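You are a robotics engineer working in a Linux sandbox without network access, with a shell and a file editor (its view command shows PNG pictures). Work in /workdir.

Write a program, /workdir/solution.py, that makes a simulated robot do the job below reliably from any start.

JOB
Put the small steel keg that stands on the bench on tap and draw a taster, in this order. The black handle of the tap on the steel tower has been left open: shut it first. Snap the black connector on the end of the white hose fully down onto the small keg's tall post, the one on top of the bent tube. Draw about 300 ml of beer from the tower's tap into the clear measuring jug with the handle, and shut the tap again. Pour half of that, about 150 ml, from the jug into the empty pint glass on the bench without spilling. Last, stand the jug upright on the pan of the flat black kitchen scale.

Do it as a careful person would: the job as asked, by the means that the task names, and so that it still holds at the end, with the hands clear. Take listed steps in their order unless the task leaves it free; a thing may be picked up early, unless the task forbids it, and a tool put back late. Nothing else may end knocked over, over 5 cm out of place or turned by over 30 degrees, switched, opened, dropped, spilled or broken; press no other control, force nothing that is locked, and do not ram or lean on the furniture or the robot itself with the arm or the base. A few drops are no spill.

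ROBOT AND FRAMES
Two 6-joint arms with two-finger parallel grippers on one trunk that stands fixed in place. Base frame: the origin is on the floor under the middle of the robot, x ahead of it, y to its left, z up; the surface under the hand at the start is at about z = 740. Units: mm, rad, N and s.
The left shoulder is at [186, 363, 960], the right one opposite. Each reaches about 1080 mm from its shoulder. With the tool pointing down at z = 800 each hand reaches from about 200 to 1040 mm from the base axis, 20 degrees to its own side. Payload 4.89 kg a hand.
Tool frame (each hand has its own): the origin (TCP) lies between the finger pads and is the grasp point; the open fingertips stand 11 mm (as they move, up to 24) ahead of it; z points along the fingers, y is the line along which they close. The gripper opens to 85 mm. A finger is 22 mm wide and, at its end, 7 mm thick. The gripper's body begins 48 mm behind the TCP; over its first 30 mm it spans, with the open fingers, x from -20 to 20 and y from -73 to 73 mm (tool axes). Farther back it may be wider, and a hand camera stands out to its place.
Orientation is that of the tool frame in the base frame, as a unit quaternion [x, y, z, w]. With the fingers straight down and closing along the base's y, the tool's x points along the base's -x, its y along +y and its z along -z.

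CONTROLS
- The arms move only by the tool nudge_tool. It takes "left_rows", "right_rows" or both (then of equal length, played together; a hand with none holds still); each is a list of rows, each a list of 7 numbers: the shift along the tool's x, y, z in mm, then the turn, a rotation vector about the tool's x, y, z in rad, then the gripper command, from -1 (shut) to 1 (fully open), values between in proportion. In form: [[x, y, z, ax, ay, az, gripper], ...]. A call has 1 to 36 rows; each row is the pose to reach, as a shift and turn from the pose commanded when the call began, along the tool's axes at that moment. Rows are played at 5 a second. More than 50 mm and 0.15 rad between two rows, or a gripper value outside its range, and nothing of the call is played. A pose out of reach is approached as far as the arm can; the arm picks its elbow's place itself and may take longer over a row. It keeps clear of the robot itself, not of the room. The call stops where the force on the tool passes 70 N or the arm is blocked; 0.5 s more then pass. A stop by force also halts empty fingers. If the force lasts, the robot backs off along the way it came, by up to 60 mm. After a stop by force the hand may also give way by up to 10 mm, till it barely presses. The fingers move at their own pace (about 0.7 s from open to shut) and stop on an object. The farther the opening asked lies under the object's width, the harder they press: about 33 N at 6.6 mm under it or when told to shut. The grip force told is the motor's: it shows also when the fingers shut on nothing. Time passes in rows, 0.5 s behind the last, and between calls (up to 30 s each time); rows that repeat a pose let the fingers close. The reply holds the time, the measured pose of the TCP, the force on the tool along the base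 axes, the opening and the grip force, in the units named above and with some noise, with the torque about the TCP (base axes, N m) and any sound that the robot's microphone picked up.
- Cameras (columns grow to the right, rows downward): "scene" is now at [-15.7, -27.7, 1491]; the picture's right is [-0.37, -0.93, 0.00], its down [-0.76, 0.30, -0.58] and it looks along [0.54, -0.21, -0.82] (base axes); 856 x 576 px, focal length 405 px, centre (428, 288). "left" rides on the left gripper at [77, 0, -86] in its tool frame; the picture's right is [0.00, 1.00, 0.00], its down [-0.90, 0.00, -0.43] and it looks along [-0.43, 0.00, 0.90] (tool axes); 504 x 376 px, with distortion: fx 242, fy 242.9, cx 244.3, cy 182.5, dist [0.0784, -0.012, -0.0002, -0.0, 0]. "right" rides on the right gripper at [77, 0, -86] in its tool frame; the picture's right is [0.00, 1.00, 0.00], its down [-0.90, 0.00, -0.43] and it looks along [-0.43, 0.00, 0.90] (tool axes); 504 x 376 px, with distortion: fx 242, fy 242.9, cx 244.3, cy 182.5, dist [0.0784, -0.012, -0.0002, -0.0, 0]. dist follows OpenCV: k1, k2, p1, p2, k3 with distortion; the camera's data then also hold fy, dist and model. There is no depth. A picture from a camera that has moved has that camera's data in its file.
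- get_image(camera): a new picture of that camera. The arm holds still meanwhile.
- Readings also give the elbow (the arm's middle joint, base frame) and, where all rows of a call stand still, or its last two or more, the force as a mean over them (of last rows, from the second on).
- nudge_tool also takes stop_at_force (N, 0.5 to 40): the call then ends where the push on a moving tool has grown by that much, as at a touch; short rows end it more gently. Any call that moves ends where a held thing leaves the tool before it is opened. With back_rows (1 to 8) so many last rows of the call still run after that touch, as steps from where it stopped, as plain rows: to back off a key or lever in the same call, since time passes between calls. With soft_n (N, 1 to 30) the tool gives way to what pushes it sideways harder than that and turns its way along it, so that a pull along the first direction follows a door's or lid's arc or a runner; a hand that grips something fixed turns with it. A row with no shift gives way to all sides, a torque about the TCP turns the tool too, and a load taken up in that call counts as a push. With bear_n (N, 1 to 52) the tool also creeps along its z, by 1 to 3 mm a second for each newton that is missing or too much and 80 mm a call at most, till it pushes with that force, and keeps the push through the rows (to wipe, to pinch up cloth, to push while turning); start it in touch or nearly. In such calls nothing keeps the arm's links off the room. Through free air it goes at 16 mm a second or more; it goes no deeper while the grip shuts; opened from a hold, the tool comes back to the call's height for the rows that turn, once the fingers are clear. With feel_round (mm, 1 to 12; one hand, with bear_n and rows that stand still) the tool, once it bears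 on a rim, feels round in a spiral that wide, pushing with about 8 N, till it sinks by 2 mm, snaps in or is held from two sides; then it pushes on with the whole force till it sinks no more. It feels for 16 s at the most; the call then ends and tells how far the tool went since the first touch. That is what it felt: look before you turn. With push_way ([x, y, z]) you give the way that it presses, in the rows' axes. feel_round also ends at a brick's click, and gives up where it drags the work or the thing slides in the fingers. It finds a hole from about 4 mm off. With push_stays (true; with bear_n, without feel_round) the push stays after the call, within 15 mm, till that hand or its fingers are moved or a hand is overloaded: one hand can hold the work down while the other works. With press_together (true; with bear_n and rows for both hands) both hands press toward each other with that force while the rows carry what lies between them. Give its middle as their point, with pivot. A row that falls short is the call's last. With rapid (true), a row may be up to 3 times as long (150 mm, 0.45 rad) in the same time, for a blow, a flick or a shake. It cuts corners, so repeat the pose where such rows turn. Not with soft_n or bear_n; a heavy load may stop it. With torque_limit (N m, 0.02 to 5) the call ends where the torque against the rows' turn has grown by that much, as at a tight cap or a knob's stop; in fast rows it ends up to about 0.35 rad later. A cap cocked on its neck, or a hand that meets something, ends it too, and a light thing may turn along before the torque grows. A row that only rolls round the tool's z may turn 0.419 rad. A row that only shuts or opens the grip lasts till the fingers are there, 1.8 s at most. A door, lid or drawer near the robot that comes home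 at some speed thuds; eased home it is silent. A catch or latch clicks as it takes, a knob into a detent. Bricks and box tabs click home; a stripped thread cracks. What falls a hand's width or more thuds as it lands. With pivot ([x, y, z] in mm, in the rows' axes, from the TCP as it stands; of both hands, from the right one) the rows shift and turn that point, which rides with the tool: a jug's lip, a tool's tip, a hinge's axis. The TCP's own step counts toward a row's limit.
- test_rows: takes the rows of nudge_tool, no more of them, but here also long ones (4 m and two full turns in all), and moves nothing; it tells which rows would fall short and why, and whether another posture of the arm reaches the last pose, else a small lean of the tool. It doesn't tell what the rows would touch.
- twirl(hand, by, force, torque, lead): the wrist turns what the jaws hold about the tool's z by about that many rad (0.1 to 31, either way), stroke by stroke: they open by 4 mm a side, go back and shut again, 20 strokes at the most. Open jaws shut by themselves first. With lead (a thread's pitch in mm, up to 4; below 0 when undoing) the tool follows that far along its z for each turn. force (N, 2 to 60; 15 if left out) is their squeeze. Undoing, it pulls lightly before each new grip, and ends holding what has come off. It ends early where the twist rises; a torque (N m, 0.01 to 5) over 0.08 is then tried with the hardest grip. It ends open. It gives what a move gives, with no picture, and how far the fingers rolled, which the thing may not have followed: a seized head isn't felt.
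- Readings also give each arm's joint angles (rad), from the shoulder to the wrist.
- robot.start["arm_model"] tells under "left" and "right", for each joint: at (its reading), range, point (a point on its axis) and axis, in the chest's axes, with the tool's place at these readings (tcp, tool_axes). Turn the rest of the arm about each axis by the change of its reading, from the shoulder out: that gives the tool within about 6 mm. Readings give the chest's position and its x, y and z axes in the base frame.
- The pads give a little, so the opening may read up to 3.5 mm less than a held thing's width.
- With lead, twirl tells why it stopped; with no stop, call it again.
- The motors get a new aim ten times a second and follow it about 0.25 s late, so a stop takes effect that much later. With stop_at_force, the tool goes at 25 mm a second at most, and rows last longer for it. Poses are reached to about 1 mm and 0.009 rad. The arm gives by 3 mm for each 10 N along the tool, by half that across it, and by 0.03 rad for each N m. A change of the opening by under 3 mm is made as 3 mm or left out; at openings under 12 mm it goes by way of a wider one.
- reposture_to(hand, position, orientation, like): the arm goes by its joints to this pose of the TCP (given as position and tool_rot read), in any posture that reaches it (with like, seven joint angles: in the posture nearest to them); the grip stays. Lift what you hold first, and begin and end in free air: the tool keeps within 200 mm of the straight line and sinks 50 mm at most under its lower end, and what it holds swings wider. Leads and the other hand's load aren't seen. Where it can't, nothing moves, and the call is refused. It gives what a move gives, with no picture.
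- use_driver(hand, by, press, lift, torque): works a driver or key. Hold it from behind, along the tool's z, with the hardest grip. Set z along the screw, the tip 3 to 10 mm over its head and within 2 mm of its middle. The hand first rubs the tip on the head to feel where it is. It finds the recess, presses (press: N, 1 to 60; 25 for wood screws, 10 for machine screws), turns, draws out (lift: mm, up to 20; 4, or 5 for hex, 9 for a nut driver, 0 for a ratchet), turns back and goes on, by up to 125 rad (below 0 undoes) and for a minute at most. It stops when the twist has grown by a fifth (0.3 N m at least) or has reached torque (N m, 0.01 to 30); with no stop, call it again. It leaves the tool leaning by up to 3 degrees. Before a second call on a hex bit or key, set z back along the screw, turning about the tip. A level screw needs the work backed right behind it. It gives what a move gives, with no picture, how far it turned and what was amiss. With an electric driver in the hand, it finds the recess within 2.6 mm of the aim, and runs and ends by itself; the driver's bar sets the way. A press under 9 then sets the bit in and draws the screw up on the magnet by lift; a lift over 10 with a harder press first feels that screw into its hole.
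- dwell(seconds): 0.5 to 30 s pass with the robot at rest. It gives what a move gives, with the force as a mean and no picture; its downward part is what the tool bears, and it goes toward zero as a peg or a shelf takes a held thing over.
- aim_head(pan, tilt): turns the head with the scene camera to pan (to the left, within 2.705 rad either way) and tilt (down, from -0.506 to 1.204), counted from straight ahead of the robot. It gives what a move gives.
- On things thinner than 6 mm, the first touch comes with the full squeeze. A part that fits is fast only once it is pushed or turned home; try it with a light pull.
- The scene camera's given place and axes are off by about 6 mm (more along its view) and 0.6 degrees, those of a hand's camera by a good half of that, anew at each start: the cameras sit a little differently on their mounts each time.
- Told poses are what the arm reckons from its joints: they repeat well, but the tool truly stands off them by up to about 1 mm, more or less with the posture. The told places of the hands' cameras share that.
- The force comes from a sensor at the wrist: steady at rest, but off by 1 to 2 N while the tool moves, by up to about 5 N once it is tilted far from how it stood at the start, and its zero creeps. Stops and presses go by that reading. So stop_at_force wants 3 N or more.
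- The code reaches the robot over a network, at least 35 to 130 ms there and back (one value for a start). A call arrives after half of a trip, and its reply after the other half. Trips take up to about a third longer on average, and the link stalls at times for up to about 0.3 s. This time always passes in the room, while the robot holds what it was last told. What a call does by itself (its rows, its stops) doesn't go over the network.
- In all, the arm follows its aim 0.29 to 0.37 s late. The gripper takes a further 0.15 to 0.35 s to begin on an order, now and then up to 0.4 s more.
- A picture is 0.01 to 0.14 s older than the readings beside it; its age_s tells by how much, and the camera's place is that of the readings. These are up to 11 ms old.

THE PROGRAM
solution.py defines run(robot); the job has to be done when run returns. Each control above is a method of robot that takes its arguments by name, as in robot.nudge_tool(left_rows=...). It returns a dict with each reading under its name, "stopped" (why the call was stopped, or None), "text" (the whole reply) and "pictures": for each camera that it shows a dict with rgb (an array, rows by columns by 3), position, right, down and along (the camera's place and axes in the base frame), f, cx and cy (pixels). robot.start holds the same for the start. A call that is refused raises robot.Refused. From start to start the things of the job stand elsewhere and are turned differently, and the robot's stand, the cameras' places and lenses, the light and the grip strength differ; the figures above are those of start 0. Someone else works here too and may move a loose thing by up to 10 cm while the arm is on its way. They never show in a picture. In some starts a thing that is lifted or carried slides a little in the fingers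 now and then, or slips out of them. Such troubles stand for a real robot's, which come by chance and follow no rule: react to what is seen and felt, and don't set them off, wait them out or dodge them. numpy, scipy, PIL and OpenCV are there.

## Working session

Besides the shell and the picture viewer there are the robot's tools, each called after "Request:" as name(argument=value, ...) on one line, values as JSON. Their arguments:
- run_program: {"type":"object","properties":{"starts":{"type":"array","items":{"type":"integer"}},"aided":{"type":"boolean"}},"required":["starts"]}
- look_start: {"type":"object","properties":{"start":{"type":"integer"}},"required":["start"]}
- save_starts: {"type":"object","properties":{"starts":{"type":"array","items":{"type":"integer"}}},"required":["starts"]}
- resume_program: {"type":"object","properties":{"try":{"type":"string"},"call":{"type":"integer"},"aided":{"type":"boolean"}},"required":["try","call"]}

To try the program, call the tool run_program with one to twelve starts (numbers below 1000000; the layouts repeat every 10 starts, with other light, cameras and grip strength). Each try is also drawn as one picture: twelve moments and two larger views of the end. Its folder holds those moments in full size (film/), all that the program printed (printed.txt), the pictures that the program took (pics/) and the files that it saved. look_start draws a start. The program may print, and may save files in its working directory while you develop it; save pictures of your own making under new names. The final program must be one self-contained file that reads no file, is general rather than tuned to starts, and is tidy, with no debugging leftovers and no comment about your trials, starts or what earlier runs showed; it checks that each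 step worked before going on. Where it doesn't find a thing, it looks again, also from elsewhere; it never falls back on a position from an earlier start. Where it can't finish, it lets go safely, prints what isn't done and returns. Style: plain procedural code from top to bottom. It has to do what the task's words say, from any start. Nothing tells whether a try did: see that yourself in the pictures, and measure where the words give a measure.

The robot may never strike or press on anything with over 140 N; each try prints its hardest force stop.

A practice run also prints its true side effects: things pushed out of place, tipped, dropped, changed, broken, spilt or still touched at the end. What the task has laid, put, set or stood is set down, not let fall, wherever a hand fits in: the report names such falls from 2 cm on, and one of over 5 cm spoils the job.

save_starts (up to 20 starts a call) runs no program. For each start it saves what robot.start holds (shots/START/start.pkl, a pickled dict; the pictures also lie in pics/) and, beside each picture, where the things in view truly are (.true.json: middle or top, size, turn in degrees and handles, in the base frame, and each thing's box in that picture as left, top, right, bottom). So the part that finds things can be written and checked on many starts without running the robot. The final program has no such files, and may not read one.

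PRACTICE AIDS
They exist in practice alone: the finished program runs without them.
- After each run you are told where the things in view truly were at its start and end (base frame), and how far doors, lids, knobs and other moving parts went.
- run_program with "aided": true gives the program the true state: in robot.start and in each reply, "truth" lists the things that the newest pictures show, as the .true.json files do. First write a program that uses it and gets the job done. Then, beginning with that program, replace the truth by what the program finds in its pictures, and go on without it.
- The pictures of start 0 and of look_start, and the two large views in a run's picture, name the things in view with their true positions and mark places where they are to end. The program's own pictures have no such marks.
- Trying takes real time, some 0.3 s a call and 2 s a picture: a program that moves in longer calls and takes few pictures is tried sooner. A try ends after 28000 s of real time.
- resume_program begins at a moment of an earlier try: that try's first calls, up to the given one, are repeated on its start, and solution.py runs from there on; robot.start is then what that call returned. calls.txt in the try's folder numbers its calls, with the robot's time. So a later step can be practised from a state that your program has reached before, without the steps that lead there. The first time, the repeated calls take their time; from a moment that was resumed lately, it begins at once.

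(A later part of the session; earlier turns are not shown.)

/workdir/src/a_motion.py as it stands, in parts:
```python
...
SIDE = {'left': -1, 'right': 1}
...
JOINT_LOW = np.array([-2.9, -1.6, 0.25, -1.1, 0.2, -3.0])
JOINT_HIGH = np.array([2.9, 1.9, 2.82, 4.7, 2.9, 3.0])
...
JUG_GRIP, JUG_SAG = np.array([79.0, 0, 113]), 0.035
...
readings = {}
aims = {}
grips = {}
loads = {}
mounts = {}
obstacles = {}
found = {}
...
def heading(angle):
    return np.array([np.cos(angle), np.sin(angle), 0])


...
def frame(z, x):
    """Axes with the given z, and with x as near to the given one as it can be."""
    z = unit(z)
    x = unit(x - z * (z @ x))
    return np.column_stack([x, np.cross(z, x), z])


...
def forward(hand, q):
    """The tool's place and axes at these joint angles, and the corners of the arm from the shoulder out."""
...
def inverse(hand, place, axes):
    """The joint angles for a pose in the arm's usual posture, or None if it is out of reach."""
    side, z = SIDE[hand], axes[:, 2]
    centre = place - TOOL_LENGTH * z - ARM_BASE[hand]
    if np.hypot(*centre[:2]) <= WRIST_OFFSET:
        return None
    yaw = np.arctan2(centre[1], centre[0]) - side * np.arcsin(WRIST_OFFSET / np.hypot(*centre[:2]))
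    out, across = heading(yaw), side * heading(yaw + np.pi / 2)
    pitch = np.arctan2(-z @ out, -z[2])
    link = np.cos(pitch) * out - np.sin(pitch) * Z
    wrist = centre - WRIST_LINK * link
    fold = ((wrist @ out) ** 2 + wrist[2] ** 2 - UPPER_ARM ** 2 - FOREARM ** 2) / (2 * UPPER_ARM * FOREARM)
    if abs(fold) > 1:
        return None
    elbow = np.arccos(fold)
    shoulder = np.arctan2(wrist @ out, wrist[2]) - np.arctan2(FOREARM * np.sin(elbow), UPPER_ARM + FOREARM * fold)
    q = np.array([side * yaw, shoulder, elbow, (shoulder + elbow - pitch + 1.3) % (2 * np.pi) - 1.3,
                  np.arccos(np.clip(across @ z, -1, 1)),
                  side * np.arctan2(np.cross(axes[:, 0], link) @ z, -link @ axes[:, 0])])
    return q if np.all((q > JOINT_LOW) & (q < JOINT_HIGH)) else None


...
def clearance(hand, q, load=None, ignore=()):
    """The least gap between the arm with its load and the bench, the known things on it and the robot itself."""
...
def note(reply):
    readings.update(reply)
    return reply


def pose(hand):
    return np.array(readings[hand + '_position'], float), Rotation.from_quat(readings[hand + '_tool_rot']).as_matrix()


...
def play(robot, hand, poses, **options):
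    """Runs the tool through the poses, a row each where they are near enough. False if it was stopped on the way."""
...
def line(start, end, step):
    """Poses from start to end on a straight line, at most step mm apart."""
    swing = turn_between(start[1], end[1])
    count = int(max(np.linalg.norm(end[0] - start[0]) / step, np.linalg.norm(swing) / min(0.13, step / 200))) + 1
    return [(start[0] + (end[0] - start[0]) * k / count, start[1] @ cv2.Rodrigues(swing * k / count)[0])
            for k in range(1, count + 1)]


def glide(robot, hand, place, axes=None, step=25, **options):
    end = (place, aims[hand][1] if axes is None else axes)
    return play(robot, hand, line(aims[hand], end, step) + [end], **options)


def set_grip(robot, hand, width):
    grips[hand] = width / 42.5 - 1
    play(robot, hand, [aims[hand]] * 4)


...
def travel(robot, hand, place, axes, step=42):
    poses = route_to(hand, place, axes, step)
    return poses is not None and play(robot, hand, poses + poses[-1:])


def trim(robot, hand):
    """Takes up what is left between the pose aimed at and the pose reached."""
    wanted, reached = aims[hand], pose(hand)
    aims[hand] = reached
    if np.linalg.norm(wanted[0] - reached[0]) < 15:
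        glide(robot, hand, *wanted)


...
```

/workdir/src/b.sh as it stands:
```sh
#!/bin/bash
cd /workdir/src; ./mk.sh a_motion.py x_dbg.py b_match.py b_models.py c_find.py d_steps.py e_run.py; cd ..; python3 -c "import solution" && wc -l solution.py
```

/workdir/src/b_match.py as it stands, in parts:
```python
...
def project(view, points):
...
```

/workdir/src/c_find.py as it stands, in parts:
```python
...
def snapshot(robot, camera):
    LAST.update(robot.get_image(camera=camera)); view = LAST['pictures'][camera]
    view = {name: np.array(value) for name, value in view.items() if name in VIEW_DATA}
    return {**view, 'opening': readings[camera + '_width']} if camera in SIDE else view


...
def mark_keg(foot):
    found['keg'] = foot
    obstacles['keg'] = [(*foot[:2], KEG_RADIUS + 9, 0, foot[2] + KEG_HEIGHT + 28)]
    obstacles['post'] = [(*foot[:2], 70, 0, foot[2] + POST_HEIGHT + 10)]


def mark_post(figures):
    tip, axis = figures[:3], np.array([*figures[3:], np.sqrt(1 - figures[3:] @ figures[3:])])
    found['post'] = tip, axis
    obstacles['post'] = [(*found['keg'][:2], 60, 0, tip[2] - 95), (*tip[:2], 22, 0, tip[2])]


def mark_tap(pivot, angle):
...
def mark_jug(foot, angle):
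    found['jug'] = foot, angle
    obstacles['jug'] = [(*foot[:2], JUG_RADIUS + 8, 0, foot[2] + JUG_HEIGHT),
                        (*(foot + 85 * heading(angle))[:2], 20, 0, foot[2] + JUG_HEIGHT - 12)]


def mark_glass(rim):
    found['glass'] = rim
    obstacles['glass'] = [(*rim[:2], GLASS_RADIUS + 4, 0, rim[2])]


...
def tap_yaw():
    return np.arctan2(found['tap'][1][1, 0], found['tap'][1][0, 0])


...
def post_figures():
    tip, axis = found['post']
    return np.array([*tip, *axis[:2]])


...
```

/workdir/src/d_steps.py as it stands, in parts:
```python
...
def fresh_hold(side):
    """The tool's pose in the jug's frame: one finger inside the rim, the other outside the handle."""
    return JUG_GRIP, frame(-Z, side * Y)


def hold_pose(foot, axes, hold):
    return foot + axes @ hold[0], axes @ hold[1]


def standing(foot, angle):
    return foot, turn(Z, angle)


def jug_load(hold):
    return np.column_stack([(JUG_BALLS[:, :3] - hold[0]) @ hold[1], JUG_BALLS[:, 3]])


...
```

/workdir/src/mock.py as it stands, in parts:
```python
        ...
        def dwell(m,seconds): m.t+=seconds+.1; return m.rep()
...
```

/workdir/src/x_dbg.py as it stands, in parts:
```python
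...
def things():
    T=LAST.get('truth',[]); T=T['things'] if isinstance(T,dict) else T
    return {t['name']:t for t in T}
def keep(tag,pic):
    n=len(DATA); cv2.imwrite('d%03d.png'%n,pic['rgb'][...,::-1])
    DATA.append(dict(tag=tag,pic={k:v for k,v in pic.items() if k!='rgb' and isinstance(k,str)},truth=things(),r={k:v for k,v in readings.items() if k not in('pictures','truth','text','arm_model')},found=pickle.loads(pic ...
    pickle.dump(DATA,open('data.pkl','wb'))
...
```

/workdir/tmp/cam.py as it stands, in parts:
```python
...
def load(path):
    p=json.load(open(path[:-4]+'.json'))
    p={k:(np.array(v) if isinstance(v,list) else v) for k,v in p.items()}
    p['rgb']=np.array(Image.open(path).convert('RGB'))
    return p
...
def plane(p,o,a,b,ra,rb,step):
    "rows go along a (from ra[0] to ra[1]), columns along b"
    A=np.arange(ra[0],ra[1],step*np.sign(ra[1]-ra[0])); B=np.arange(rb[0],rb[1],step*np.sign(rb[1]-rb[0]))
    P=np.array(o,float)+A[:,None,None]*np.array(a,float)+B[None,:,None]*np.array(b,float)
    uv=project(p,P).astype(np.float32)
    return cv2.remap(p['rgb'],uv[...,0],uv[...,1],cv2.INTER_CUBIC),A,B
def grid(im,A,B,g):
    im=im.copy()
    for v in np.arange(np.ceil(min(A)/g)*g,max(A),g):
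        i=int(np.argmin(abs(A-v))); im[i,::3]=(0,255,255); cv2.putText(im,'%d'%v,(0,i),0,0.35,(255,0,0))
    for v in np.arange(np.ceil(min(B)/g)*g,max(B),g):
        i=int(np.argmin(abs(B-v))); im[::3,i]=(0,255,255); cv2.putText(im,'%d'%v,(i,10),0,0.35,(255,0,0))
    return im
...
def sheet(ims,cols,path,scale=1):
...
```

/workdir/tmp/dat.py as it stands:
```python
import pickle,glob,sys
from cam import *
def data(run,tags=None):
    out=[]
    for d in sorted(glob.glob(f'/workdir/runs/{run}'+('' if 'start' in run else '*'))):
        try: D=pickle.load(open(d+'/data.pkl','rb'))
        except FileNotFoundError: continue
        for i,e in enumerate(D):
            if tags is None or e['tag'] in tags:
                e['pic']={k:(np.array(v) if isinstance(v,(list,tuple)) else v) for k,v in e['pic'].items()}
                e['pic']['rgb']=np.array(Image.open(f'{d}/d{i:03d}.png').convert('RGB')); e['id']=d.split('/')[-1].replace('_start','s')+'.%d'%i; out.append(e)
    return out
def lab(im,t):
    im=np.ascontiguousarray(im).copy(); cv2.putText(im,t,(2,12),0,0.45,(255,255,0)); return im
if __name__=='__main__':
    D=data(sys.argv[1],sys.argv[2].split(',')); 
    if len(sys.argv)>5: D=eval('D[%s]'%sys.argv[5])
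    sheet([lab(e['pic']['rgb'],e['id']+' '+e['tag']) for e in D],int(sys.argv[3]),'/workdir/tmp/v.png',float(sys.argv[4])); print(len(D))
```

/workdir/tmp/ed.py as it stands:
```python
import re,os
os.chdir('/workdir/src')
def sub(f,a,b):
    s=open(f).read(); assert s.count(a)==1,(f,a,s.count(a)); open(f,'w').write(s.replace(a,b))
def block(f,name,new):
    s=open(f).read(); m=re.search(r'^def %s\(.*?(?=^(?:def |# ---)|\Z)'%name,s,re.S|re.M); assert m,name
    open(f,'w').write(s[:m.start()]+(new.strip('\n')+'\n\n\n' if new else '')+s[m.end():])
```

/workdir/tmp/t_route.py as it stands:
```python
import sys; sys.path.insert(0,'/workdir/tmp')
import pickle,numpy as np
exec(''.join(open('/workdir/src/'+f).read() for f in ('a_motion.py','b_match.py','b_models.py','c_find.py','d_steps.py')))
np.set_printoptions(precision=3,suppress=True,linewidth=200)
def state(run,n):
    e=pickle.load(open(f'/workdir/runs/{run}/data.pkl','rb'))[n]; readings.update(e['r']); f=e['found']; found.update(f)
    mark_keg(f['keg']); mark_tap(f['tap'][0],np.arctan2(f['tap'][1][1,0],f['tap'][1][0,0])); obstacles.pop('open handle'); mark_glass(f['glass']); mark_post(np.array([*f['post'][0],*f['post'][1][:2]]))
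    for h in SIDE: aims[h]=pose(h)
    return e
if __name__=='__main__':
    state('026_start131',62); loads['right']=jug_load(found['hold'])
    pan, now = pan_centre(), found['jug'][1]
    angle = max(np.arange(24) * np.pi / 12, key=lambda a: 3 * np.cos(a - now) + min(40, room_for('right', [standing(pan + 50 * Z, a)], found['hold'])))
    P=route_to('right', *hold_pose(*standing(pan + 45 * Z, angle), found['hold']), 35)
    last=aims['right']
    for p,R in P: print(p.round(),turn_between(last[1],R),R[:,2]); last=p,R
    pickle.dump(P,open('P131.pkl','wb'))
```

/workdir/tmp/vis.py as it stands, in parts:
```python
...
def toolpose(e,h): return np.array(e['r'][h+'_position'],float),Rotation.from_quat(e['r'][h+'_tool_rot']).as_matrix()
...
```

```bash
cd /workdir; cat > tmp/mkexp.py <<'E'
import pickle,sys,numpy as np
run,n,body=sys.argv[1],int(sys.argv[2]),open(sys.argv[3]).read()
e=pickle.load(open(f'/workdir/runs/{run}/data.pkl','rb'))[n]
import base64
blob=base64.b64encode(pickle.dumps((e['found'],e['mounts']))).decode()
s=''.join(open('/workdir/src/'+f).read()+'\n\n' for f in ('a_motion.py','x_dbg.py','b_match.py','b_models.py','c_find.py','d_steps.py','e_run.py'))
s+='''
def restore(robot):
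    import base64
    f,m=pickle.loads(base64.b64decode(%r)); found.update(f); mounts.update(m); note(robot.start)
    for hand in SIDE: aims[hand], grips[hand] = pose(hand), (readings[hand+'_width']/42.5-1 if readings[hand+'_grip_force']<5 else -1)
    mark_keg(f['keg']); mark_tap(f['tap'][0],tap_yaw()); obstacles.pop('open handle'); mark_glass(f['glass']); mark_post(post_figures()); mark_jug(*f['jug'])
def rep(robot,h,k):
    v=snapshot(robot,h); keep('exp',v); r=readings; t=things().get('measuring jug')
    print(k,r['time_s'],r[h+'_position'],r[h+'_width'],r[h+'_grip_force'],r[h+'_contact_force'],r[h+'_moment'],t and (round(r[h+'_position'][2]-t['centre'][2]+72.5),t['tilt'],t['yaw']),(r['stopped'] or '')[:50])
'''%blob
open('/workdir/solution.py','w').write(s+body)
E
cat > tmp/exp2.py <<'E'
def run(robot):
    restore(robot); h='left'
    foot,angle=found['jug']
    glide(robot,h,aims[h][0]+80*Z)
    grips[h]=-0.2
    side=-1
    hold=np.array([96.0,-5*side,106]),frame(side*Y,Z)
    place,axes=hold_pose(*standing(foot,angle),hold)
    print(place,axes[:,2],inverse(h,place,axes),clearance(h,inverse(h,place,axes),None,['jug']))
    print(travel(robot,h,place-70*axes[:,2],axes)); trim(robot,h); rep(robot,h,'pre')
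    glide(robot,h,place-70*axes[:,2]-35*Z); rep(robot,h,'low')
    glide(robot,h,place-45*axes[:,2]-35*Z); rep(robot,h,'low2')
    glide(robot,h,place-45*axes[:,2]); rep(robot,h,'near')
    glide(robot,h,place,step=8,stop_at_force=4); rep(robot,h,'at')
    set_grip(robot,h,0); rep(robot,h,'shut')
    glide(robot,h,place+24*Z,step=10); rep(robot,h,'lift'); note(robot.dwell(seconds=1))
    J=[]
    for p,R in P:
        A=np.array(R)@fresh_hold(found['side'])[1].T; J.append(hold_pose(np.array(p)-A@JUG_GRIP,A,hold))
    J=J[:13]
    print([round(clearance(h,inverse(h,*q),jug_load(hold),['jug'])) for q in J if inverse(h,*q) is not None])
    for k in range(3):
        for leg in (J,J[::-1]):
            play(robot,h,leg); rep(robot,h,k)
            if readings['stopped']: return
E
python3 - <<'E'
import pickle
P=pickle.load(open('/workdir/tmp/P133.pkl','rb'))
open('/workdir/tmp/exp2.py','a').write('\nP=%r\n'%[(p.round(2).tolist(),R.round(6).tolist()) for p,R in P])
E
python3 tmp/mkexp.py 026_start133 63 tmp/exp2.py; cd tmp; cat > t_h.py <<'E'
from t_route import *
state('026_start133',63); h='left'; foot,angle=found['jug']; print(foot,angle,found['side'])
P=pickle.load(open('P133.pkl','rb'))
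for side in (1,-1):
    hold=np.array([96.0,-5*side,106]),frame(side*Y,Z)
    place,axes=hold_pose(*standing(foot,angle),hold)
    print(place,axes[:,2],inverse(h,place,axes),clearance(h,inverse(h,place,axes),None,['jug']))
    for p,R in P[:14]:
        A=np.array(R)@fresh_hold(found['side'])[1].T; q=inverse(h,*hold_pose(np.array(p)-A@JUG_GRIP,A,hold)); print(q,clearance(h,q,jug_load(hold),['jug']))
E
python3 t_h.py
```

```text
[567.631 126.535 740.   ] 1.0338717304475964 1
[621.031 206.469 846.   ] [-0.859  0.511  0.   ] None -inf
None -inf
None -inf
None -inf
None -inf
None -inf
None -inf
None -inf
None -inf
None -inf
None -inf
None -inf
[ 0.546  1.211  0.283 -0.104  2.547  0.013] -71.3286730415814
[ 0.572  1.118  0.44  -0.044  2.631  0.016] -71.4374851922221
[ 0.596  1.039  0.567 -0.002  2.716  0.02 ] -91.80040958885442
[612.438 211.584 846.   ] [ 0.859 -0.511  0.   ] None -inf
None -inf
None -inf
None -inf
None -inf
None -inf
None -inf
None -inf
None -inf
None -inf
None -inf
None -inf
None -inf
[-0.162  0.566  1.428  0.493  0.224  0.081] 58.775339243493775
[-0.138  0.623  1.303  0.406  0.309  0.064] 62.415396748724916
```

```bash
cd /workdir; python3 - <<'E'
import pickle,numpy as np,json,glob
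s=pickle.load(open('shots/1/start.pkl','rb'))
m=s['arm_model']
for h in ('left','right'):
    for k,v in m[h].items(): 
        if isinstance(v,list) and isinstance(v[0],dict):
            for j in v: print(h,j)
        else: print(h,k,v)
for k in range(10):
    T={}
    for f in glob.glob(f'shots/{k}/pics/*.true.json'):
        t=json.load(open(f)); t=t['things'] if isinstance(t,dict) else t
        T.update({q['name']:q for q in t})
    g=lambda n,f: T[n][f] if n in T else None
    print(k,'tap',g('tap handle','pivot'),'jug',g('measuring jug','centre'),g('measuring jug','yaw'),'glass',g('pint glass','centre'))
E
```

```text
left at [0.40928, -0.13893, 0.0, 1.21178, 1.07373, 1.5708, 0.40928]
left range [[-2.96706, 2.96706], [-1.65806, 1.95477], [0.0, 0.0], [0.03491, 2.86234], [-1.15192, 4.76475], [-2.96706, 2.96706], [-3.05433, 3.05433]]
left point [[60.0, 420.0, 0.0], [5.1, 293.4, 0.0], [5.1, 293.4, 0.0], [3.2, 437.0, 420.9], [319.1, 300.0, 608.2], [268.6, 183.5, 608.2], [360.4, 143.6, 508.3]]
left axis [[0.0, 0.0, -1.0], [0.3979, 0.9174, 0.0], [0.0, 0.0, 0.0], [0.3979, 0.9174, 0.0], [-0.3979, -0.9174, 0.0], [0.9174, -0.3979, 0.0009], [-0.0008, 0.0004, 1.0]]
left slides [False, False, False, False, False, False, False]
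left tcp [360.6, 143.6, 366.2]
left tool_axes [[-1.0, -0.0001, -0.0008], [-0.0001, 1.0, -0.0004], [0.0008, -0.0004, -1.0]]
right at [0.503, 0.02845, 0.0, 0.93846, 0.96831, 1.5701, 0.50231]
right range [[-2.96706, 2.96706], [-1.65806, 1.95477], [0.0, 0.0], [0.03491, 2.86234], [-1.15192, 4.76475], [-2.96706, 2.96706], [-3.05433, 3.05433]]
right point [[60.0, -420.0, 0.0], [-6.5, -299.1, 0.0], [-6.5, -299.1, 0.0], [67.2, -408.0, 424.8], [350.0, -252.5, 647.4], [288.7, -141.2, 647.4], [376.4, -92.9, 547.6]]
right axis [[0.0, 0.0, 1.0], [-0.4821, 0.8761, 0.0], [0.0, 0.0, 0.0], [-0.4821, 0.8761, 0.0], [0.4821, -0.8761, 0.0], [-0.8761, -0.4821, -0.0014], [0.0009, 0.0013, -1.0]]
right slides [False, False, False, False, False, False, False]
right tcp [376.6, -92.7, 405.5]
right tool_axes [[-1.0, -0.0007, -0.0009], [-0.0007, 1.0, 0.0013], [0.0009, 0.0013, -1.0]]
0 tap [820.0, 150.0, 1023.0] jug [270.0, 73.0, 812.0] -116.0 glass [571.0, 159.0, 815.0]
1 tap [820.0, 150.0, 1023.0] jug [295.0, 171.0, 812.0] -3.0 glass [437.0, 501.0, 815.0]
2 tap [820.0, 150.0, 1023.0] jug [391.0, 264.0, 812.0] 172.0 glass [623.0, 167.0, 815.0]
3 tap [920.0, 100.0, 1023.0] jug [363.0, 298.0, 812.0] 36.0 glass [709.0, 122.0, 815.0]
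4 tap [820.0, 200.0, 1023.0] jug [319.0, 505.0, 812.0] -82.0 glass [468.0, 266.0, 815.0]
5 tap [870.0, 200.0, 1023.0] jug [323.0, 135.0, 812.0] 150.0 glass [586.0, 205.0, 815.0]
6 tap [820.0, 150.0, 1023.0] jug [271.0, 222.0, 812.0] -61.0 glass [619.0, 170.0, 815.0]
7 tap [870.0, 150.0, 1023.0] jug [302.0, 342.0, 812.0] 78.0 glass [522.0, 216.0, 815.0]
8 tap [870.0, 150.0, 1023.0] jug [400.0, 184.0, 812.0] -90.0 glass [680.0, 378.0, 815.0]
9 tap [820.0, 150.0, 1023.0] jug [301.0, 327.0, 812.0] 11.0 glass [440.0, 464.0, 815.0]
```

```bash
cd /workdir/tmp; cp -r ../src ../src_026; python3 - <<'E'
from ed import *
sub('a_motion.py',"""    pitch = np.arctan2(-z @ out, -z[2])
""","""    pitch = np.arctan2(-wrists[hand] * z @ out, -wrists[hand] * z[2])
""")
sub('a_motion.py',"""    return q if np.all((q > JOINT_LOW) & (q < JOINT_HIGH)) else None
""","""    return q * [1, 1, 1, 1, wrists[hand], 1] if np.all((q > JOINT_LOW) & (q < JOINT_HIGH)) else None
""")
sub('a_motion.py',"grips = {}\n","grips = {}\nwrists = {'left': 1, 'right': 1}\n")
E
cat >> t_h.py <<'E'
print('flipped'); wrists['left']=-1
for side in (-1,):
    hold=np.array([96.0,-5*side,106]),frame(side*Y,Z)
    place,axes=hold_pose(*standing(foot,angle),hold)
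    q=inverse(h,place,axes); print(place,axes[:,2],q,clearance(h,q,None,['jug']),forward(h,q)[:2])
    q=inverse(h,place-70*axes[:,2],axes);print(q,clearance(h,q,None,['jug']))
    for p,R in P[:14]:
        A=np.array(R)@fresh_hold(found['side'])[1].T; q=inverse(h,*hold_pose(np.array(p)-A@JUG_GRIP,A,hold)); print(q,clearance(h,q,jug_load(hold),['jug']))
E
python3 t_h.py | sed -n '/flipped/,$p'
```

```text
flipped
[612.438 211.584 846.   ] [ 0.859 -0.511  0.   ] [-0.146  0.547  2.317  1.293 -0.887  0.   ] 57.644361173844146 (array([612.438, 211.584, 846.   ]), array([[ 0.   , -0.511,  0.859],
       [ 0.   , -0.859, -0.511],
       [ 1.   ,  0.   , -0.   ]]))
[-0.313  0.494  2.509  1.432 -0.721  0.   ] 60.0
[-0.145  0.399  2.308  1.136 -0.889  0.   ] 37.87849735924452
[-0.145  0.324  2.297  1.05  -0.889  0.   ] 37.864531224515346
[-0.146  0.249  2.285  0.963 -0.887  0.   ] 41.778678278975036
[-0.182  0.257  2.228  0.912 -0.742 -0.003] 39.966309657238156
[-0.208  0.273  2.162  0.857 -0.607 -0.006] 39.52735859978583
[-0.224  0.297  2.086  0.8   -0.482 -0.012] 40.3760749515572
[-0.231  0.328  2.002  0.737 -0.365 -0.02 ] 41.83089409412371
[-0.232  0.365  1.91   0.665 -0.255 -0.036] 42.58024596542532
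None -inf
None -inf
None -inf
None -inf
None -inf
None -inf
```

```bash
cd /workdir; cat > tmp/exp2.py <<'E'
def run(robot):
    restore(robot); h='left'
    foot,angle=found['jug']
    glide(robot,h,aims[h][0]+80*Z)
    grips[h]=-0.2
    side=-1
    hold=np.array([96.0,-5*side,104]),frame(side*Y,Z)
    place,axes=hold_pose(*standing(foot,angle),hold)
    print(travel(robot,h,np.array([520.,350,1150]),frame(-Z,heading(0))))
    wrists[h]=-1
    high=place-90*axes[:,2]+300*Z; q=inverse(h,high,axes)
    r=note(robot.reposture_to(hand=h,position=high.tolist(),orientation=Rotation.from_matrix(axes).as_quat().tolist(),like=np.insert(q,2,0).tolist())); print(r['text']); print(q)
    aims[h]=pose(h)
    print(travel(robot,h,place-70*axes[:,2],axes)); trim(robot,h); rep(robot,h,'pre')
    glide(robot,h,place-50*axes[:,2]-30*Z); rep(robot,h,'low')
    glide(robot,h,place-45*axes[:,2]); rep(robot,h,'near')
    glide(robot,h,place,step=8,stop_at_force=4); rep(robot,h,'at')
    set_grip(robot,h,0); rep(robot,h,'shut')
    glide(robot,h,place+24*Z,step=10); rep(robot,h,'lift'); note(robot.dwell(seconds=1))
    J=line(aims[h],(place+104*Z,axes),27)
    J+=line(J[-1],hold_pose(*standing(foot+200*Z+30*Y,angle+0.4),hold),14)
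    print([round(clearance(h,inverse(h,*q),jug_load(hold),['jug'])) for q in J if inverse(h,*q) is not None])
    for k in range(3):
        for leg in (J,J[::-1]):
            play(robot,h,leg); rep(robot,h,k)
            if readings['stopped']: return
E
python3 tmp/mkexp.py 026_start133 63 tmp/exp2.py
```

```text
(no output)
```

Request:
resume_program(try="026_start133", call=239, aided=true)

```text
start 133: the program ran to its end; ended at 495 s after 28 calls; force stops 0; side effects: jug is still touched; picture: runs/033_start133/film.png
truly, at the start (base frame, mm): tap handle middle [888.0, 100.0, 1074.0], turned to 32.0 degrees (shut 0.0, open 32.0); small keg beer post middle [580.0, -120.0, 1194.0], turned to 0.0 degrees (shut 0.0, open 180.0); measuring jug middle [363.0, 298.0, 812.0], turned 36.0 degrees; pint glass middle [709.0, 122.0, 815.0], turned -29.0 degrees; kitchen scale pan top [458.0, -520.0, 758.0], turned -90.0 degrees; small keg clamp middle [592.0, -95.0, 1057.0], turned -98.0 degrees; small keg gas post middle [616.0, -82.0, 1081.0], turned to 0.0 degrees (shut 0.0, open 180.0); small keg clamp swing bolt middle [607.0, -141.0, 1057.0], turned to 0.1 degrees (shut 0.0, open 95.0); small keg clamp jaw middle [630.0, -98.0, 1057.0], turned to -0.2 degrees (shut 0.0, open 115.0); small keg clamp wing nut middle [638.0, -146.0, 1057.0], turned to 4.8 degrees (shut 0.0, open 2520.0); small keg cap middle [608.0, -95.0, 983.0], turned 0.0 degrees
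truly, at the end (base frame, mm): tap handle middle [920.0, 100.0, 1083.0], turned to 0.0 degrees (shut 0.0, open 32.0); small keg beer post middle [580.0, -120.0, 1194.0], turned to 0.0 degrees (shut 0.0, open 180.0); measuring jug middle [577.0, 140.0, 860.0], turned 56.0 degrees; pint glass middle [709.0, 122.0, 815.0], turned -29.0 degrees; kitchen scale pan top [458.0, -520.0, 758.0], turned -90.0 degrees; red gas hose middle [798.0, 303.0, 813.0]; grey gas disconnect middle [629.0, 450.0, 753.0], turned -90.0 degrees; grey gas disconnect collar middle [646.0, 465.0, 753.0], slid to -0.0 (shut 0.0, open 4.0); small keg middle [609.0, -95.0, 898.0], turned 0.0 degrees; drip tray grate middle [865.0, 100.0, 751.0], turned -90.0 degrees; drip tray middle [865.0, 100.0, 750.0], turned -90.0 degrees; bleeder valve middle [791.0, 438.0, 753.0], turned -90.0 degrees; bleeder pull ring middle [741.0, 470.0, 753.0], slid to -0.0 (shut 0.0, open 5.0); small keg cap middle [608.0, -95.0, 983.0], turned 0.0 degrees; small keg clamp middle [592.0, -95.0, 1057.0], turned -98.0 degrees; small keg gas post middle [616.0, -82.0, 1081.0], turned to 0.0 degrees (shut 0.0, open 180.0)
truly, parts that move: tap handle turns from 0 (shut) to 32 (open) degrees: 32 at the start, 0 to 32 on the way, 0 at the end; small keg beer post turns from 0 (shut) to 180 (open) degrees: 0 at the start, 0 to 0 on the way, 0 at the end; small keg gas post turns from 0 (shut) to 180 (open) degrees: 0 at the start, 0 to 0 on the way, 0 at the end; small keg clamp swing bolt turns from 0 (shut) to 95 (open) degrees: 0.1 at the start, 0.1 to 0.2 on the way, 0.2 at the end; small keg clamp jaw turns from 0 (shut) to 115 (open) degrees: -0.2 at the start, -0.2 to -0.2 on the way, -0.2 at the end; small keg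 clamp wing nut turns from 0 (shut) to 2520 (open) degrees: 4.8 at the start, 4.8 to 5.6 on the way, 5.6 at the end; grey gas disconnect collar slides from 0 (shut) to 4 (open) mm: -0 at the start, -0 to -0 on the way, -0 at the end; bleeder pull ring slides from 0 (shut) to 5 (open) mm: -0 at the start, -0 to -0 on the way, -0 at the end
False
time_s: 459.7
left_position: [534.7, 257.6, 1143.9]
left_tool_rot: [0.681, -0.189, 0.681, 0.189]
left_contact_force: [1.1, -3.2, 1.5]
left_moment: [0.12, 0.11, 0.26]
left_width: 75.2
left_grip_force: 0.1
left_joint angles: [-0.38, -0.335, 0.0, 2.211, 0.309, -0.649, 0.002]
left_elbow: [-67.0, 362.0, 1361.0]
right_position: [328.3, -428.8, 1329.4]
right_tool_rot: [0.002, 1.0, 0.001, 0.001]
right_contact_force: [0.1, -1.1, -0.7]
right_moment: [0.15, -0.01, 0.02]
right_width: 55.2
right_grip_force: 0.1
right_joint angles: [-0.559, -0.452, 0.0, 1.4, 0.946, 1.567, -0.555]
right_elbow: [-94.0, -316.0, 1342.1]
chest position: [-0.1, -0.0, 960.1]
chest axes: [[1.0, 0.0, 0.0], [0.0, 1.0, 0.0], [0.0, 0.0, 1.0]]
head pan, tilt: [-0.145, 0.822]
[-0.38 -0.33  2.21  0.3  -0.66  0.  ]
True
pre 464.0 [552.6, 247.7, 844.0] 33.6 0.1 [0.7, -2.7, 1.9] [0.13, 0.16, 0.25] (104, 0, 59.0) 
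low 465.5 [569.2, 237.2, 814.6] 33.6 0.0 [1.1, -2.4, 2.1] [0.16, 0.18, 0.18] (75, 0, 59.0) 
near 467.0 [574.7, 234.4, 844.2] 33.6 0.1 [1.2, -3.2, 0.9] [0.09, 0.04, 0.26] (105, 0, 59.0) 
at 469.9 [613.3, 212.2, 844.3] 33.6 0.1 [0.2, -1.4, 1.9] [0.09, 0.13, 0.22] (104, 0, 58.0) 
shut 472.0 [612.8, 211.2, 844.5] 10.0 39.0 [-0.1, -3.0, 3.0] [-0.37, 0.39, 0.16] (104, 0, 58.0) 
lift 474.1 [613.0, 211.8, 868.0] 10.0 38.9 [1.1, -2.9, -2.7] [0.5, -0.04, 0.24] (108, 2, 58.0) 
[39, 39, 42, 44, 45, 46, 49, 52, 54, 57, 61]
0 478.8 [576.3, 252.7, 1044.5] 10.0 38.8 [1.7, -2.0, -3.6] [0.43, 0.03, 0.21] (107, 3, 79.0) 
0 481.9 [612.7, 211.8, 895.2] 10.0 38.8 [0.9, -3.1, -2.3] [0.54, 0.02, 0.27] (108, 3, 56.0) 
1 485.1 [577.0, 252.2, 1044.5] 9.6 38.7 [1.3, -2.1, -3.3] [0.42, 0.05, 0.24] (108, 3, 79.0) 
1 488.2 [612.8, 211.7, 894.4] 10.0 38.8 [1.1, -2.6, -2.7] [0.51, -0.02, 0.2] (108, 3, 56.0) 
2 491.3 [576.5, 252.3, 1044.3] 9.6 39.1 [1.7, -2.4, -3.5] [0.42, 0.03, 0.29] (108, 3, 79.0) 
2 494.7 [612.9, 211.5, 894.8] 10.0 38.7 [1.0, -3.4, -2.6] [0.49, -0.01, 0.31] (107, 3, 56.0)
```

```bash
cd /workdir/tmp; python3 dat.py 033_start133 exp 4 0.9 :8
```

```text
8
```

View /workdir/tmp/v.png

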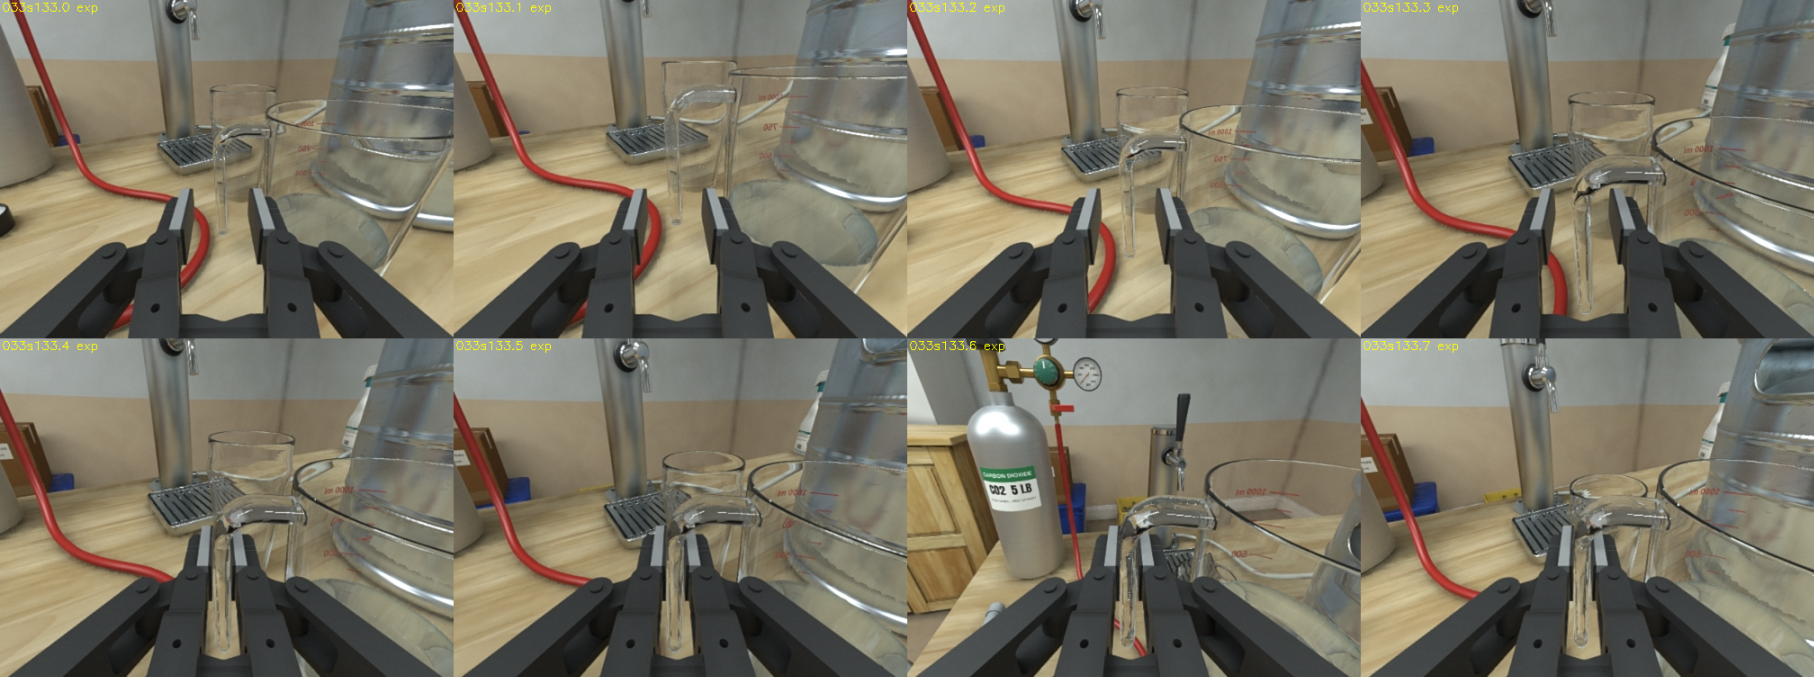

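```bash
cd /workdir; for r in 021_start44 021_start89 021_start32 021_start56; do echo == $r; grep -n -i "held\|gone\|again\|slid\|left the\|stopped" runs/$r/printed.txt | cut -c1-130 | head -14; done; grep -l "AGAIN" runs/*/log.txt runs/*/printed.txt; grep -h "left the tool" runs/*/printed.txt runs/*/log.txt | cut -c1-150 | head
```

```text
== 021_start44
6:feel 105.9 p [487.4, -26.1, 1192.7] F [-3.1, -2.7, -6.2] w 25.2 row 10 (right hand): it sank and bears again, or  ['heard: snap'
== 021_start89
6:feel 102.9 p [486.1, -80.2, 1203.7] F [0.2, 3.0, 0.7] w 26.8 row 10 (right hand): it sank and bears again, or  ['heard: snap']
== 021_start32
6:feel 102.9 p [486.3, -78.1, 1198.7] F [-2.2, -3.8, -3.0] w 25.2 row 10 (right hand): it sank and bears again, or  ['heard: snap'
== 021_start56
6:feel 110.0 p [485.8, -79.9, 1202.6] F [0.4, -2.9, -1.7] w 26.8 row 10 (right hand): it sank and bears again, or  ['heard: snap']
runs/026_start44/log.txt
runs/023_start113/printed.txt
STOP stopped in row 6 (right hand): the held thing left the tool;
0 472.9 [75.3, -133.7, 886.9] 43.9 25.2 [-0.3, -2.5, 3.1] [-0.03, -0.17, -0.17] [1.072, -0.438, 0.0, 2.618, 2.251, 1.614, -0.639] stopped in row 6 (ri
1 474.4 [171.4, -170.3, 884.6] 0.0 22.7 [-0.6, -0.6, -1.2] [-0.01, -0.06, -0.01] [0.627, -0.464, 0.0, 2.606, 2.131, 1.559, -1.077] stopped in row 4 (r
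7 481.3 [135.2, -152.9, 884.1] 0.0 2.0 [-0.3, 0.3, -1.2] [-0.03, -0.04, 0.01] [0.791, -0.449, 0.0, 2.606, 2.161, 1.571, -0.923] stopped in row 1 (righ
474 CARRYSTOP p [168.2, -169.7, 887.5] F [-0.5, -0.5, -0.8] w 0.0 row 10 (right hand): the held thing left the tool 
474 GONE p [168.2, -169.7, 887.5] F [-0.5, -0.5, -0.8] w 0.0 row 10 (right hand): the held thing left the tool 
463 CARRYSTOP p [631.1, 149.0, 1039.7] F [0.6, -0.6, -0.2] w 4.4 row 11 (left hand): the held thing left the tool; ['heard: thud']
463 GONE p [631.1, 149.0, 1039.7] F [0.6, -0.6, -0.2] w 4.4 row 11 (left hand): the held thing left the tool; ['heard: thud']
```

```bash
cd /workdir; sed -n '/connector/,/seated depth/p' runs/026_start44/log.txt | cut -c1-170; for r in 021_start44 021_start89 021_start32 021_start56; do echo == $r; python3 - $r <<'E'
import pickle,sys
D=pickle.load(open(f'/workdir/runs/{sys.argv[1]}/data.pkl','rb'))
s=''
for x in D:
    if x['tag']=='jughand':
        t=x['truth'].get('measuring jug'); h='left' if x['r']['left_grip_force']>5 else 'right'; z=x['r'][h+'_position'][2]
        if t: s+='%s%d:z%d,slide%d,t%d  '%(h[0],x['r']['time_s'],z,round(z-t['centre'][2]-40.5),t['tilt'])
print(s)
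E
tail -3 runs/$r/printed.txt | cut -c1-200; done
```

```text
148 connector [ 370.12 -204.38  752.7 ] [ 388.37 -200.21  752.7    -3.15    0.      0.  ] 0.6
156 plugnear [ 389.29 -200.72  752.7    -3.15    0.      0.  ] 0.58
162 touch p [387.0, -200.3, 761.6] F [0.1, 0.4, 0.8] w 47.1 row 11 (right hand):  change 
165 grip [-2.19  0.   11.7   0.    0.    3.14]
170 AGAIN p [386.5, -200.3, 874.3] F [0.0, -0.4, -0.4] w 55.2  
173 connector [ 389.29 -200.72  752.7 ] [ 396.02 -197.42  752.7    -3.22    0.      0.  ] 0.57
180 plugnear [ 396.61 -197.34  752.7    -3.22    0.      0.  ] 0.58
186 touch p [394.1, -197.1, 761.5] F [0.4, 0.1, 0.2] w 47.1 row 11 (right hand):  change 
189 grip [-2.54  0.   11.8   0.    0.    3.14]
191 plughand [-0.91] 0.64 [-2.54  0.   11.8   0.    0.    3.14] [0.51]
196 plughand [-1.16] 0.86 [-2.54  0.   11.8   0.    0.    3.14] [0.24]
199 plughand [-2.3] 0.83 [-4.84  0.   11.8   0.    0.    3.14] [0.41]
201 postheld [ 476.03  -24.2  1209.68   -0.22   -0.18] 0.62
211 feel p [485.2, -29.6, 1204.5] F [-0.3, -3.7, -3.6] w 26.1 row 10 (right hand): it sank and bears again, or is held from two sides; the commanded pose is now the measu
211 depth 20.72
215 seated [-8.76  0.15  0.13 -0.    0.    3.  ] 0.68
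215 seated depth 18.76
== 021_start44
l134:z877,slide3,t2  l137:z934,slide2,t1  l140:z990,slide1,t1  l142:z916,slide2,t1  l144:z894,slide2,t1  l213:z894,slide3,t2  l215:z895,slide24,t1  l222:z914,slide27,t4  l257:z877,slide4,t2  l260:z1054,slide2,t0  l263:z1026,slide34,t49  l266:z1054,slide2,t0  l273:z893,slide1,t1  r308:z878,slide2,t2  r312:z1186,slide2,t1  r316:z1341,slide1,t1  r318:z1257,slide1,t1  r321:z915,slide3,t1  
rested [275. 100. 740.] 152
here 32 -inf onward 40 40
[309: 3 -0 -1 t2 w48.9] [313: 3 -1 -2 t1 w48.9] [316: 3 -1 -1 t1 w48.9] [319: 2 -1 -2 t1 w48.9] [322: 4 0 -6 t1 w48.9] set 326.6 p [286.8, -379.8, 873.8] F [0.5, -0.2, -4.5] w 48.9 row 9 (right hand):
== 021_start89
l139:z877,slide2,t1  l142:z911,slide1,t1  l145:z914,slide0,t1  l147:z890,slide0,t1  l187:z894,slide1,t1  l189:z895,slide2,t1  l192:z1032,slide0,t1  l195:z1054,slide0,t1  l198:z1028,slide34,t49  l201:z1054,slide-1,t1  l214:z892,slide6,t3  r253:z876,slide21,t2  r255:z910,slide20,t0  r281:z877,slide3,t2  r286:z1154,slide3,t2  r289:z1268,slide3,t2  r292:z1288,slide2,t1  r294:z1193,slide5,t1  r297:z918,slide5,t1  
rested [275.  25. 740.] -123
here 48 75 onward 40 40
[282: 3 -0 -3 t2 w48.8] [286: 3 -0 -3 t2 w48.8] [289: 3 -0 -3 t2 w48.8] [292: 3 -0 -3 t1 w48.8] [295: 4 -0 -7 t1 w48.8] [298: 3 -0 -7 t1 w48.8] set 302.4 p [319.6, -540.3, 875.5] F [0.3, 0.3, -0.2] w 
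== 021_start32
l130:z876,slide1,t1  l134:z917,slide1,t1  l136:z912,slide-1,t1  l138:z888,slide-1,t1  l207:z894,slide2,t2  l209:z895,slide2,t2  l213:z1037,slide0,t0  l215:z1053,slide0,t0  l219:z1025,slide33,t49  l222:z1052,slide0,t0  l226:z893,slide0,t0  
FAILED there is no way to the jug
 253.1 p [330.2, 429.5, 1329.3] F [-0.5, 0.0, 0.3] w 72.4  ['right hand out of reach, approached as far as the arm can: row 6 (row 6: the arm would meet the other arm; short by 8.0 mm and 0.0 rad)']
 253.1 p [234.7, 195.5, 939.6] F [0.3, -0.1, 0.2] w 74.0  ['right hand out of reach, approached as far as the arm can: row 6 (row 6: the arm would meet the other arm; short by 8.0 mm and 0.0 rad)']
== 021_start56
l147:z877,slide1,t1  l152:z1048,slide1,t1  l155:z1221,slide0,t1  l158:z1176,slide0,t1  l161:z914,slide-1,t1  l163:z892,slide-1,t1  l237:z894,slide2,t2  l239:z895,slide2,t1  l243:z1037,slide1,t0  l246:z1052,slide0,t0  l250:z1025,slide33,t49  l285:z1036,slide33,t62  l290:z1052,slide0,t0  l294:z891,slide5,t1  
FAILED there is no way to the jug
 321.6 p [334.1, 423.5, 1332.5] F [0.9, 0.3, -0.7] w 72.0  ['right hand out of reach, approached as far as the arm can: row 3 (row 3: the arm would meet the other arm; short by 6.0 mm and 0.087 rad)']
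 321.6 p [231.1, 195.2, 936.7] F [0.7, -0.2, 0.4] w 74.3  ['right hand out of reach, approached as far as the arm can: row 3 (row 3: the arm would meet the other arm; short by 6.0 mm and 0.087 rad)']
```

```bash
cd /workdir/tmp; cat > t_stand.py <<'E'
from vis import *
D=data('026_start133',['survey']); ims=[]
for e in [D[0],D[1],D[4],D[5]]:
    im=e['pic']['rgb'].copy(); v=e['pic']
    for z,c in ((797.5,(0,255,0)),):
        pts=np.array([[170,y,z] for y in range(-600,601,20)]+[[x,s*560,z] for x in range(-100,171,20) for s in(1,-1)],float)
        for u in project(v,pts): cv2.circle(im,tuple(int(a) for a in u),1,c,-1)
    ims.append(im)
sheet(ims,2,'v.png',1.2)
E
python3 t_stand.py
```

```text
(no output)
```

View /workdir/tmp/v.png

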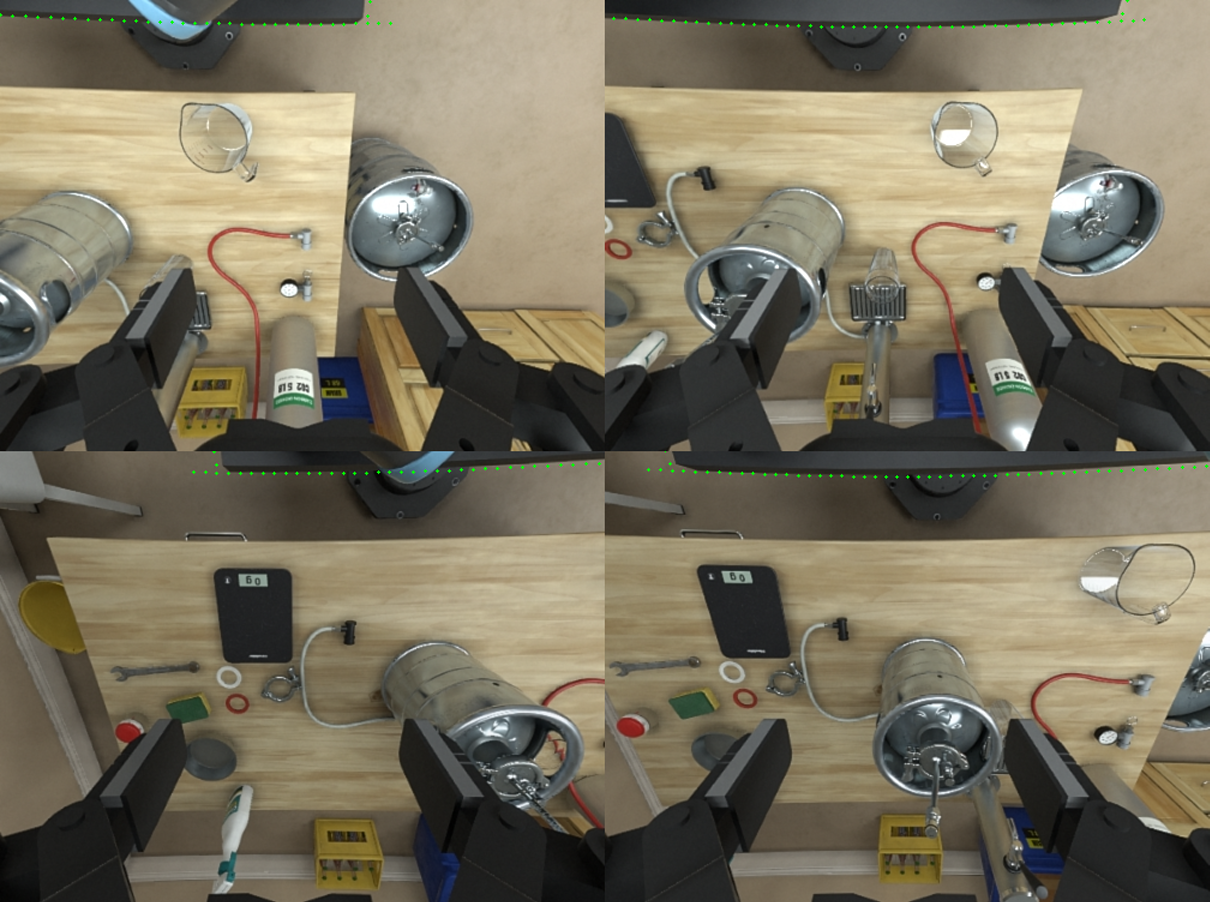

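```bash
cd /workdir/tmp; cat > t_side.py <<'E'
from vis import *
D=data('033_start133'); ims=[]
for e in D[1:6:1]:
    if e['id'][-1]=='2': continue
    foot,ang=e['found']['jug']; v=e['pic']; m=e['mounts']['left']; p,R=toolpose(e,'left')
    v['position']=p+R@m['position']
    for k in('right','down','along'): v[k]=R@m[k]
    if e['id'][-1]=='5': foot=foot+24*Z
    im,A,B=plane(v,foot+10*heading(ang+np.pi/2),Z,heading(ang),(155,70),(40,115),0.16); ims.append(lab(grid(im,A,B,5),e['id']))
sheet(ims,4,'v.png',1.0)
E
python3 t_side.py
```

```text
(no output)
```

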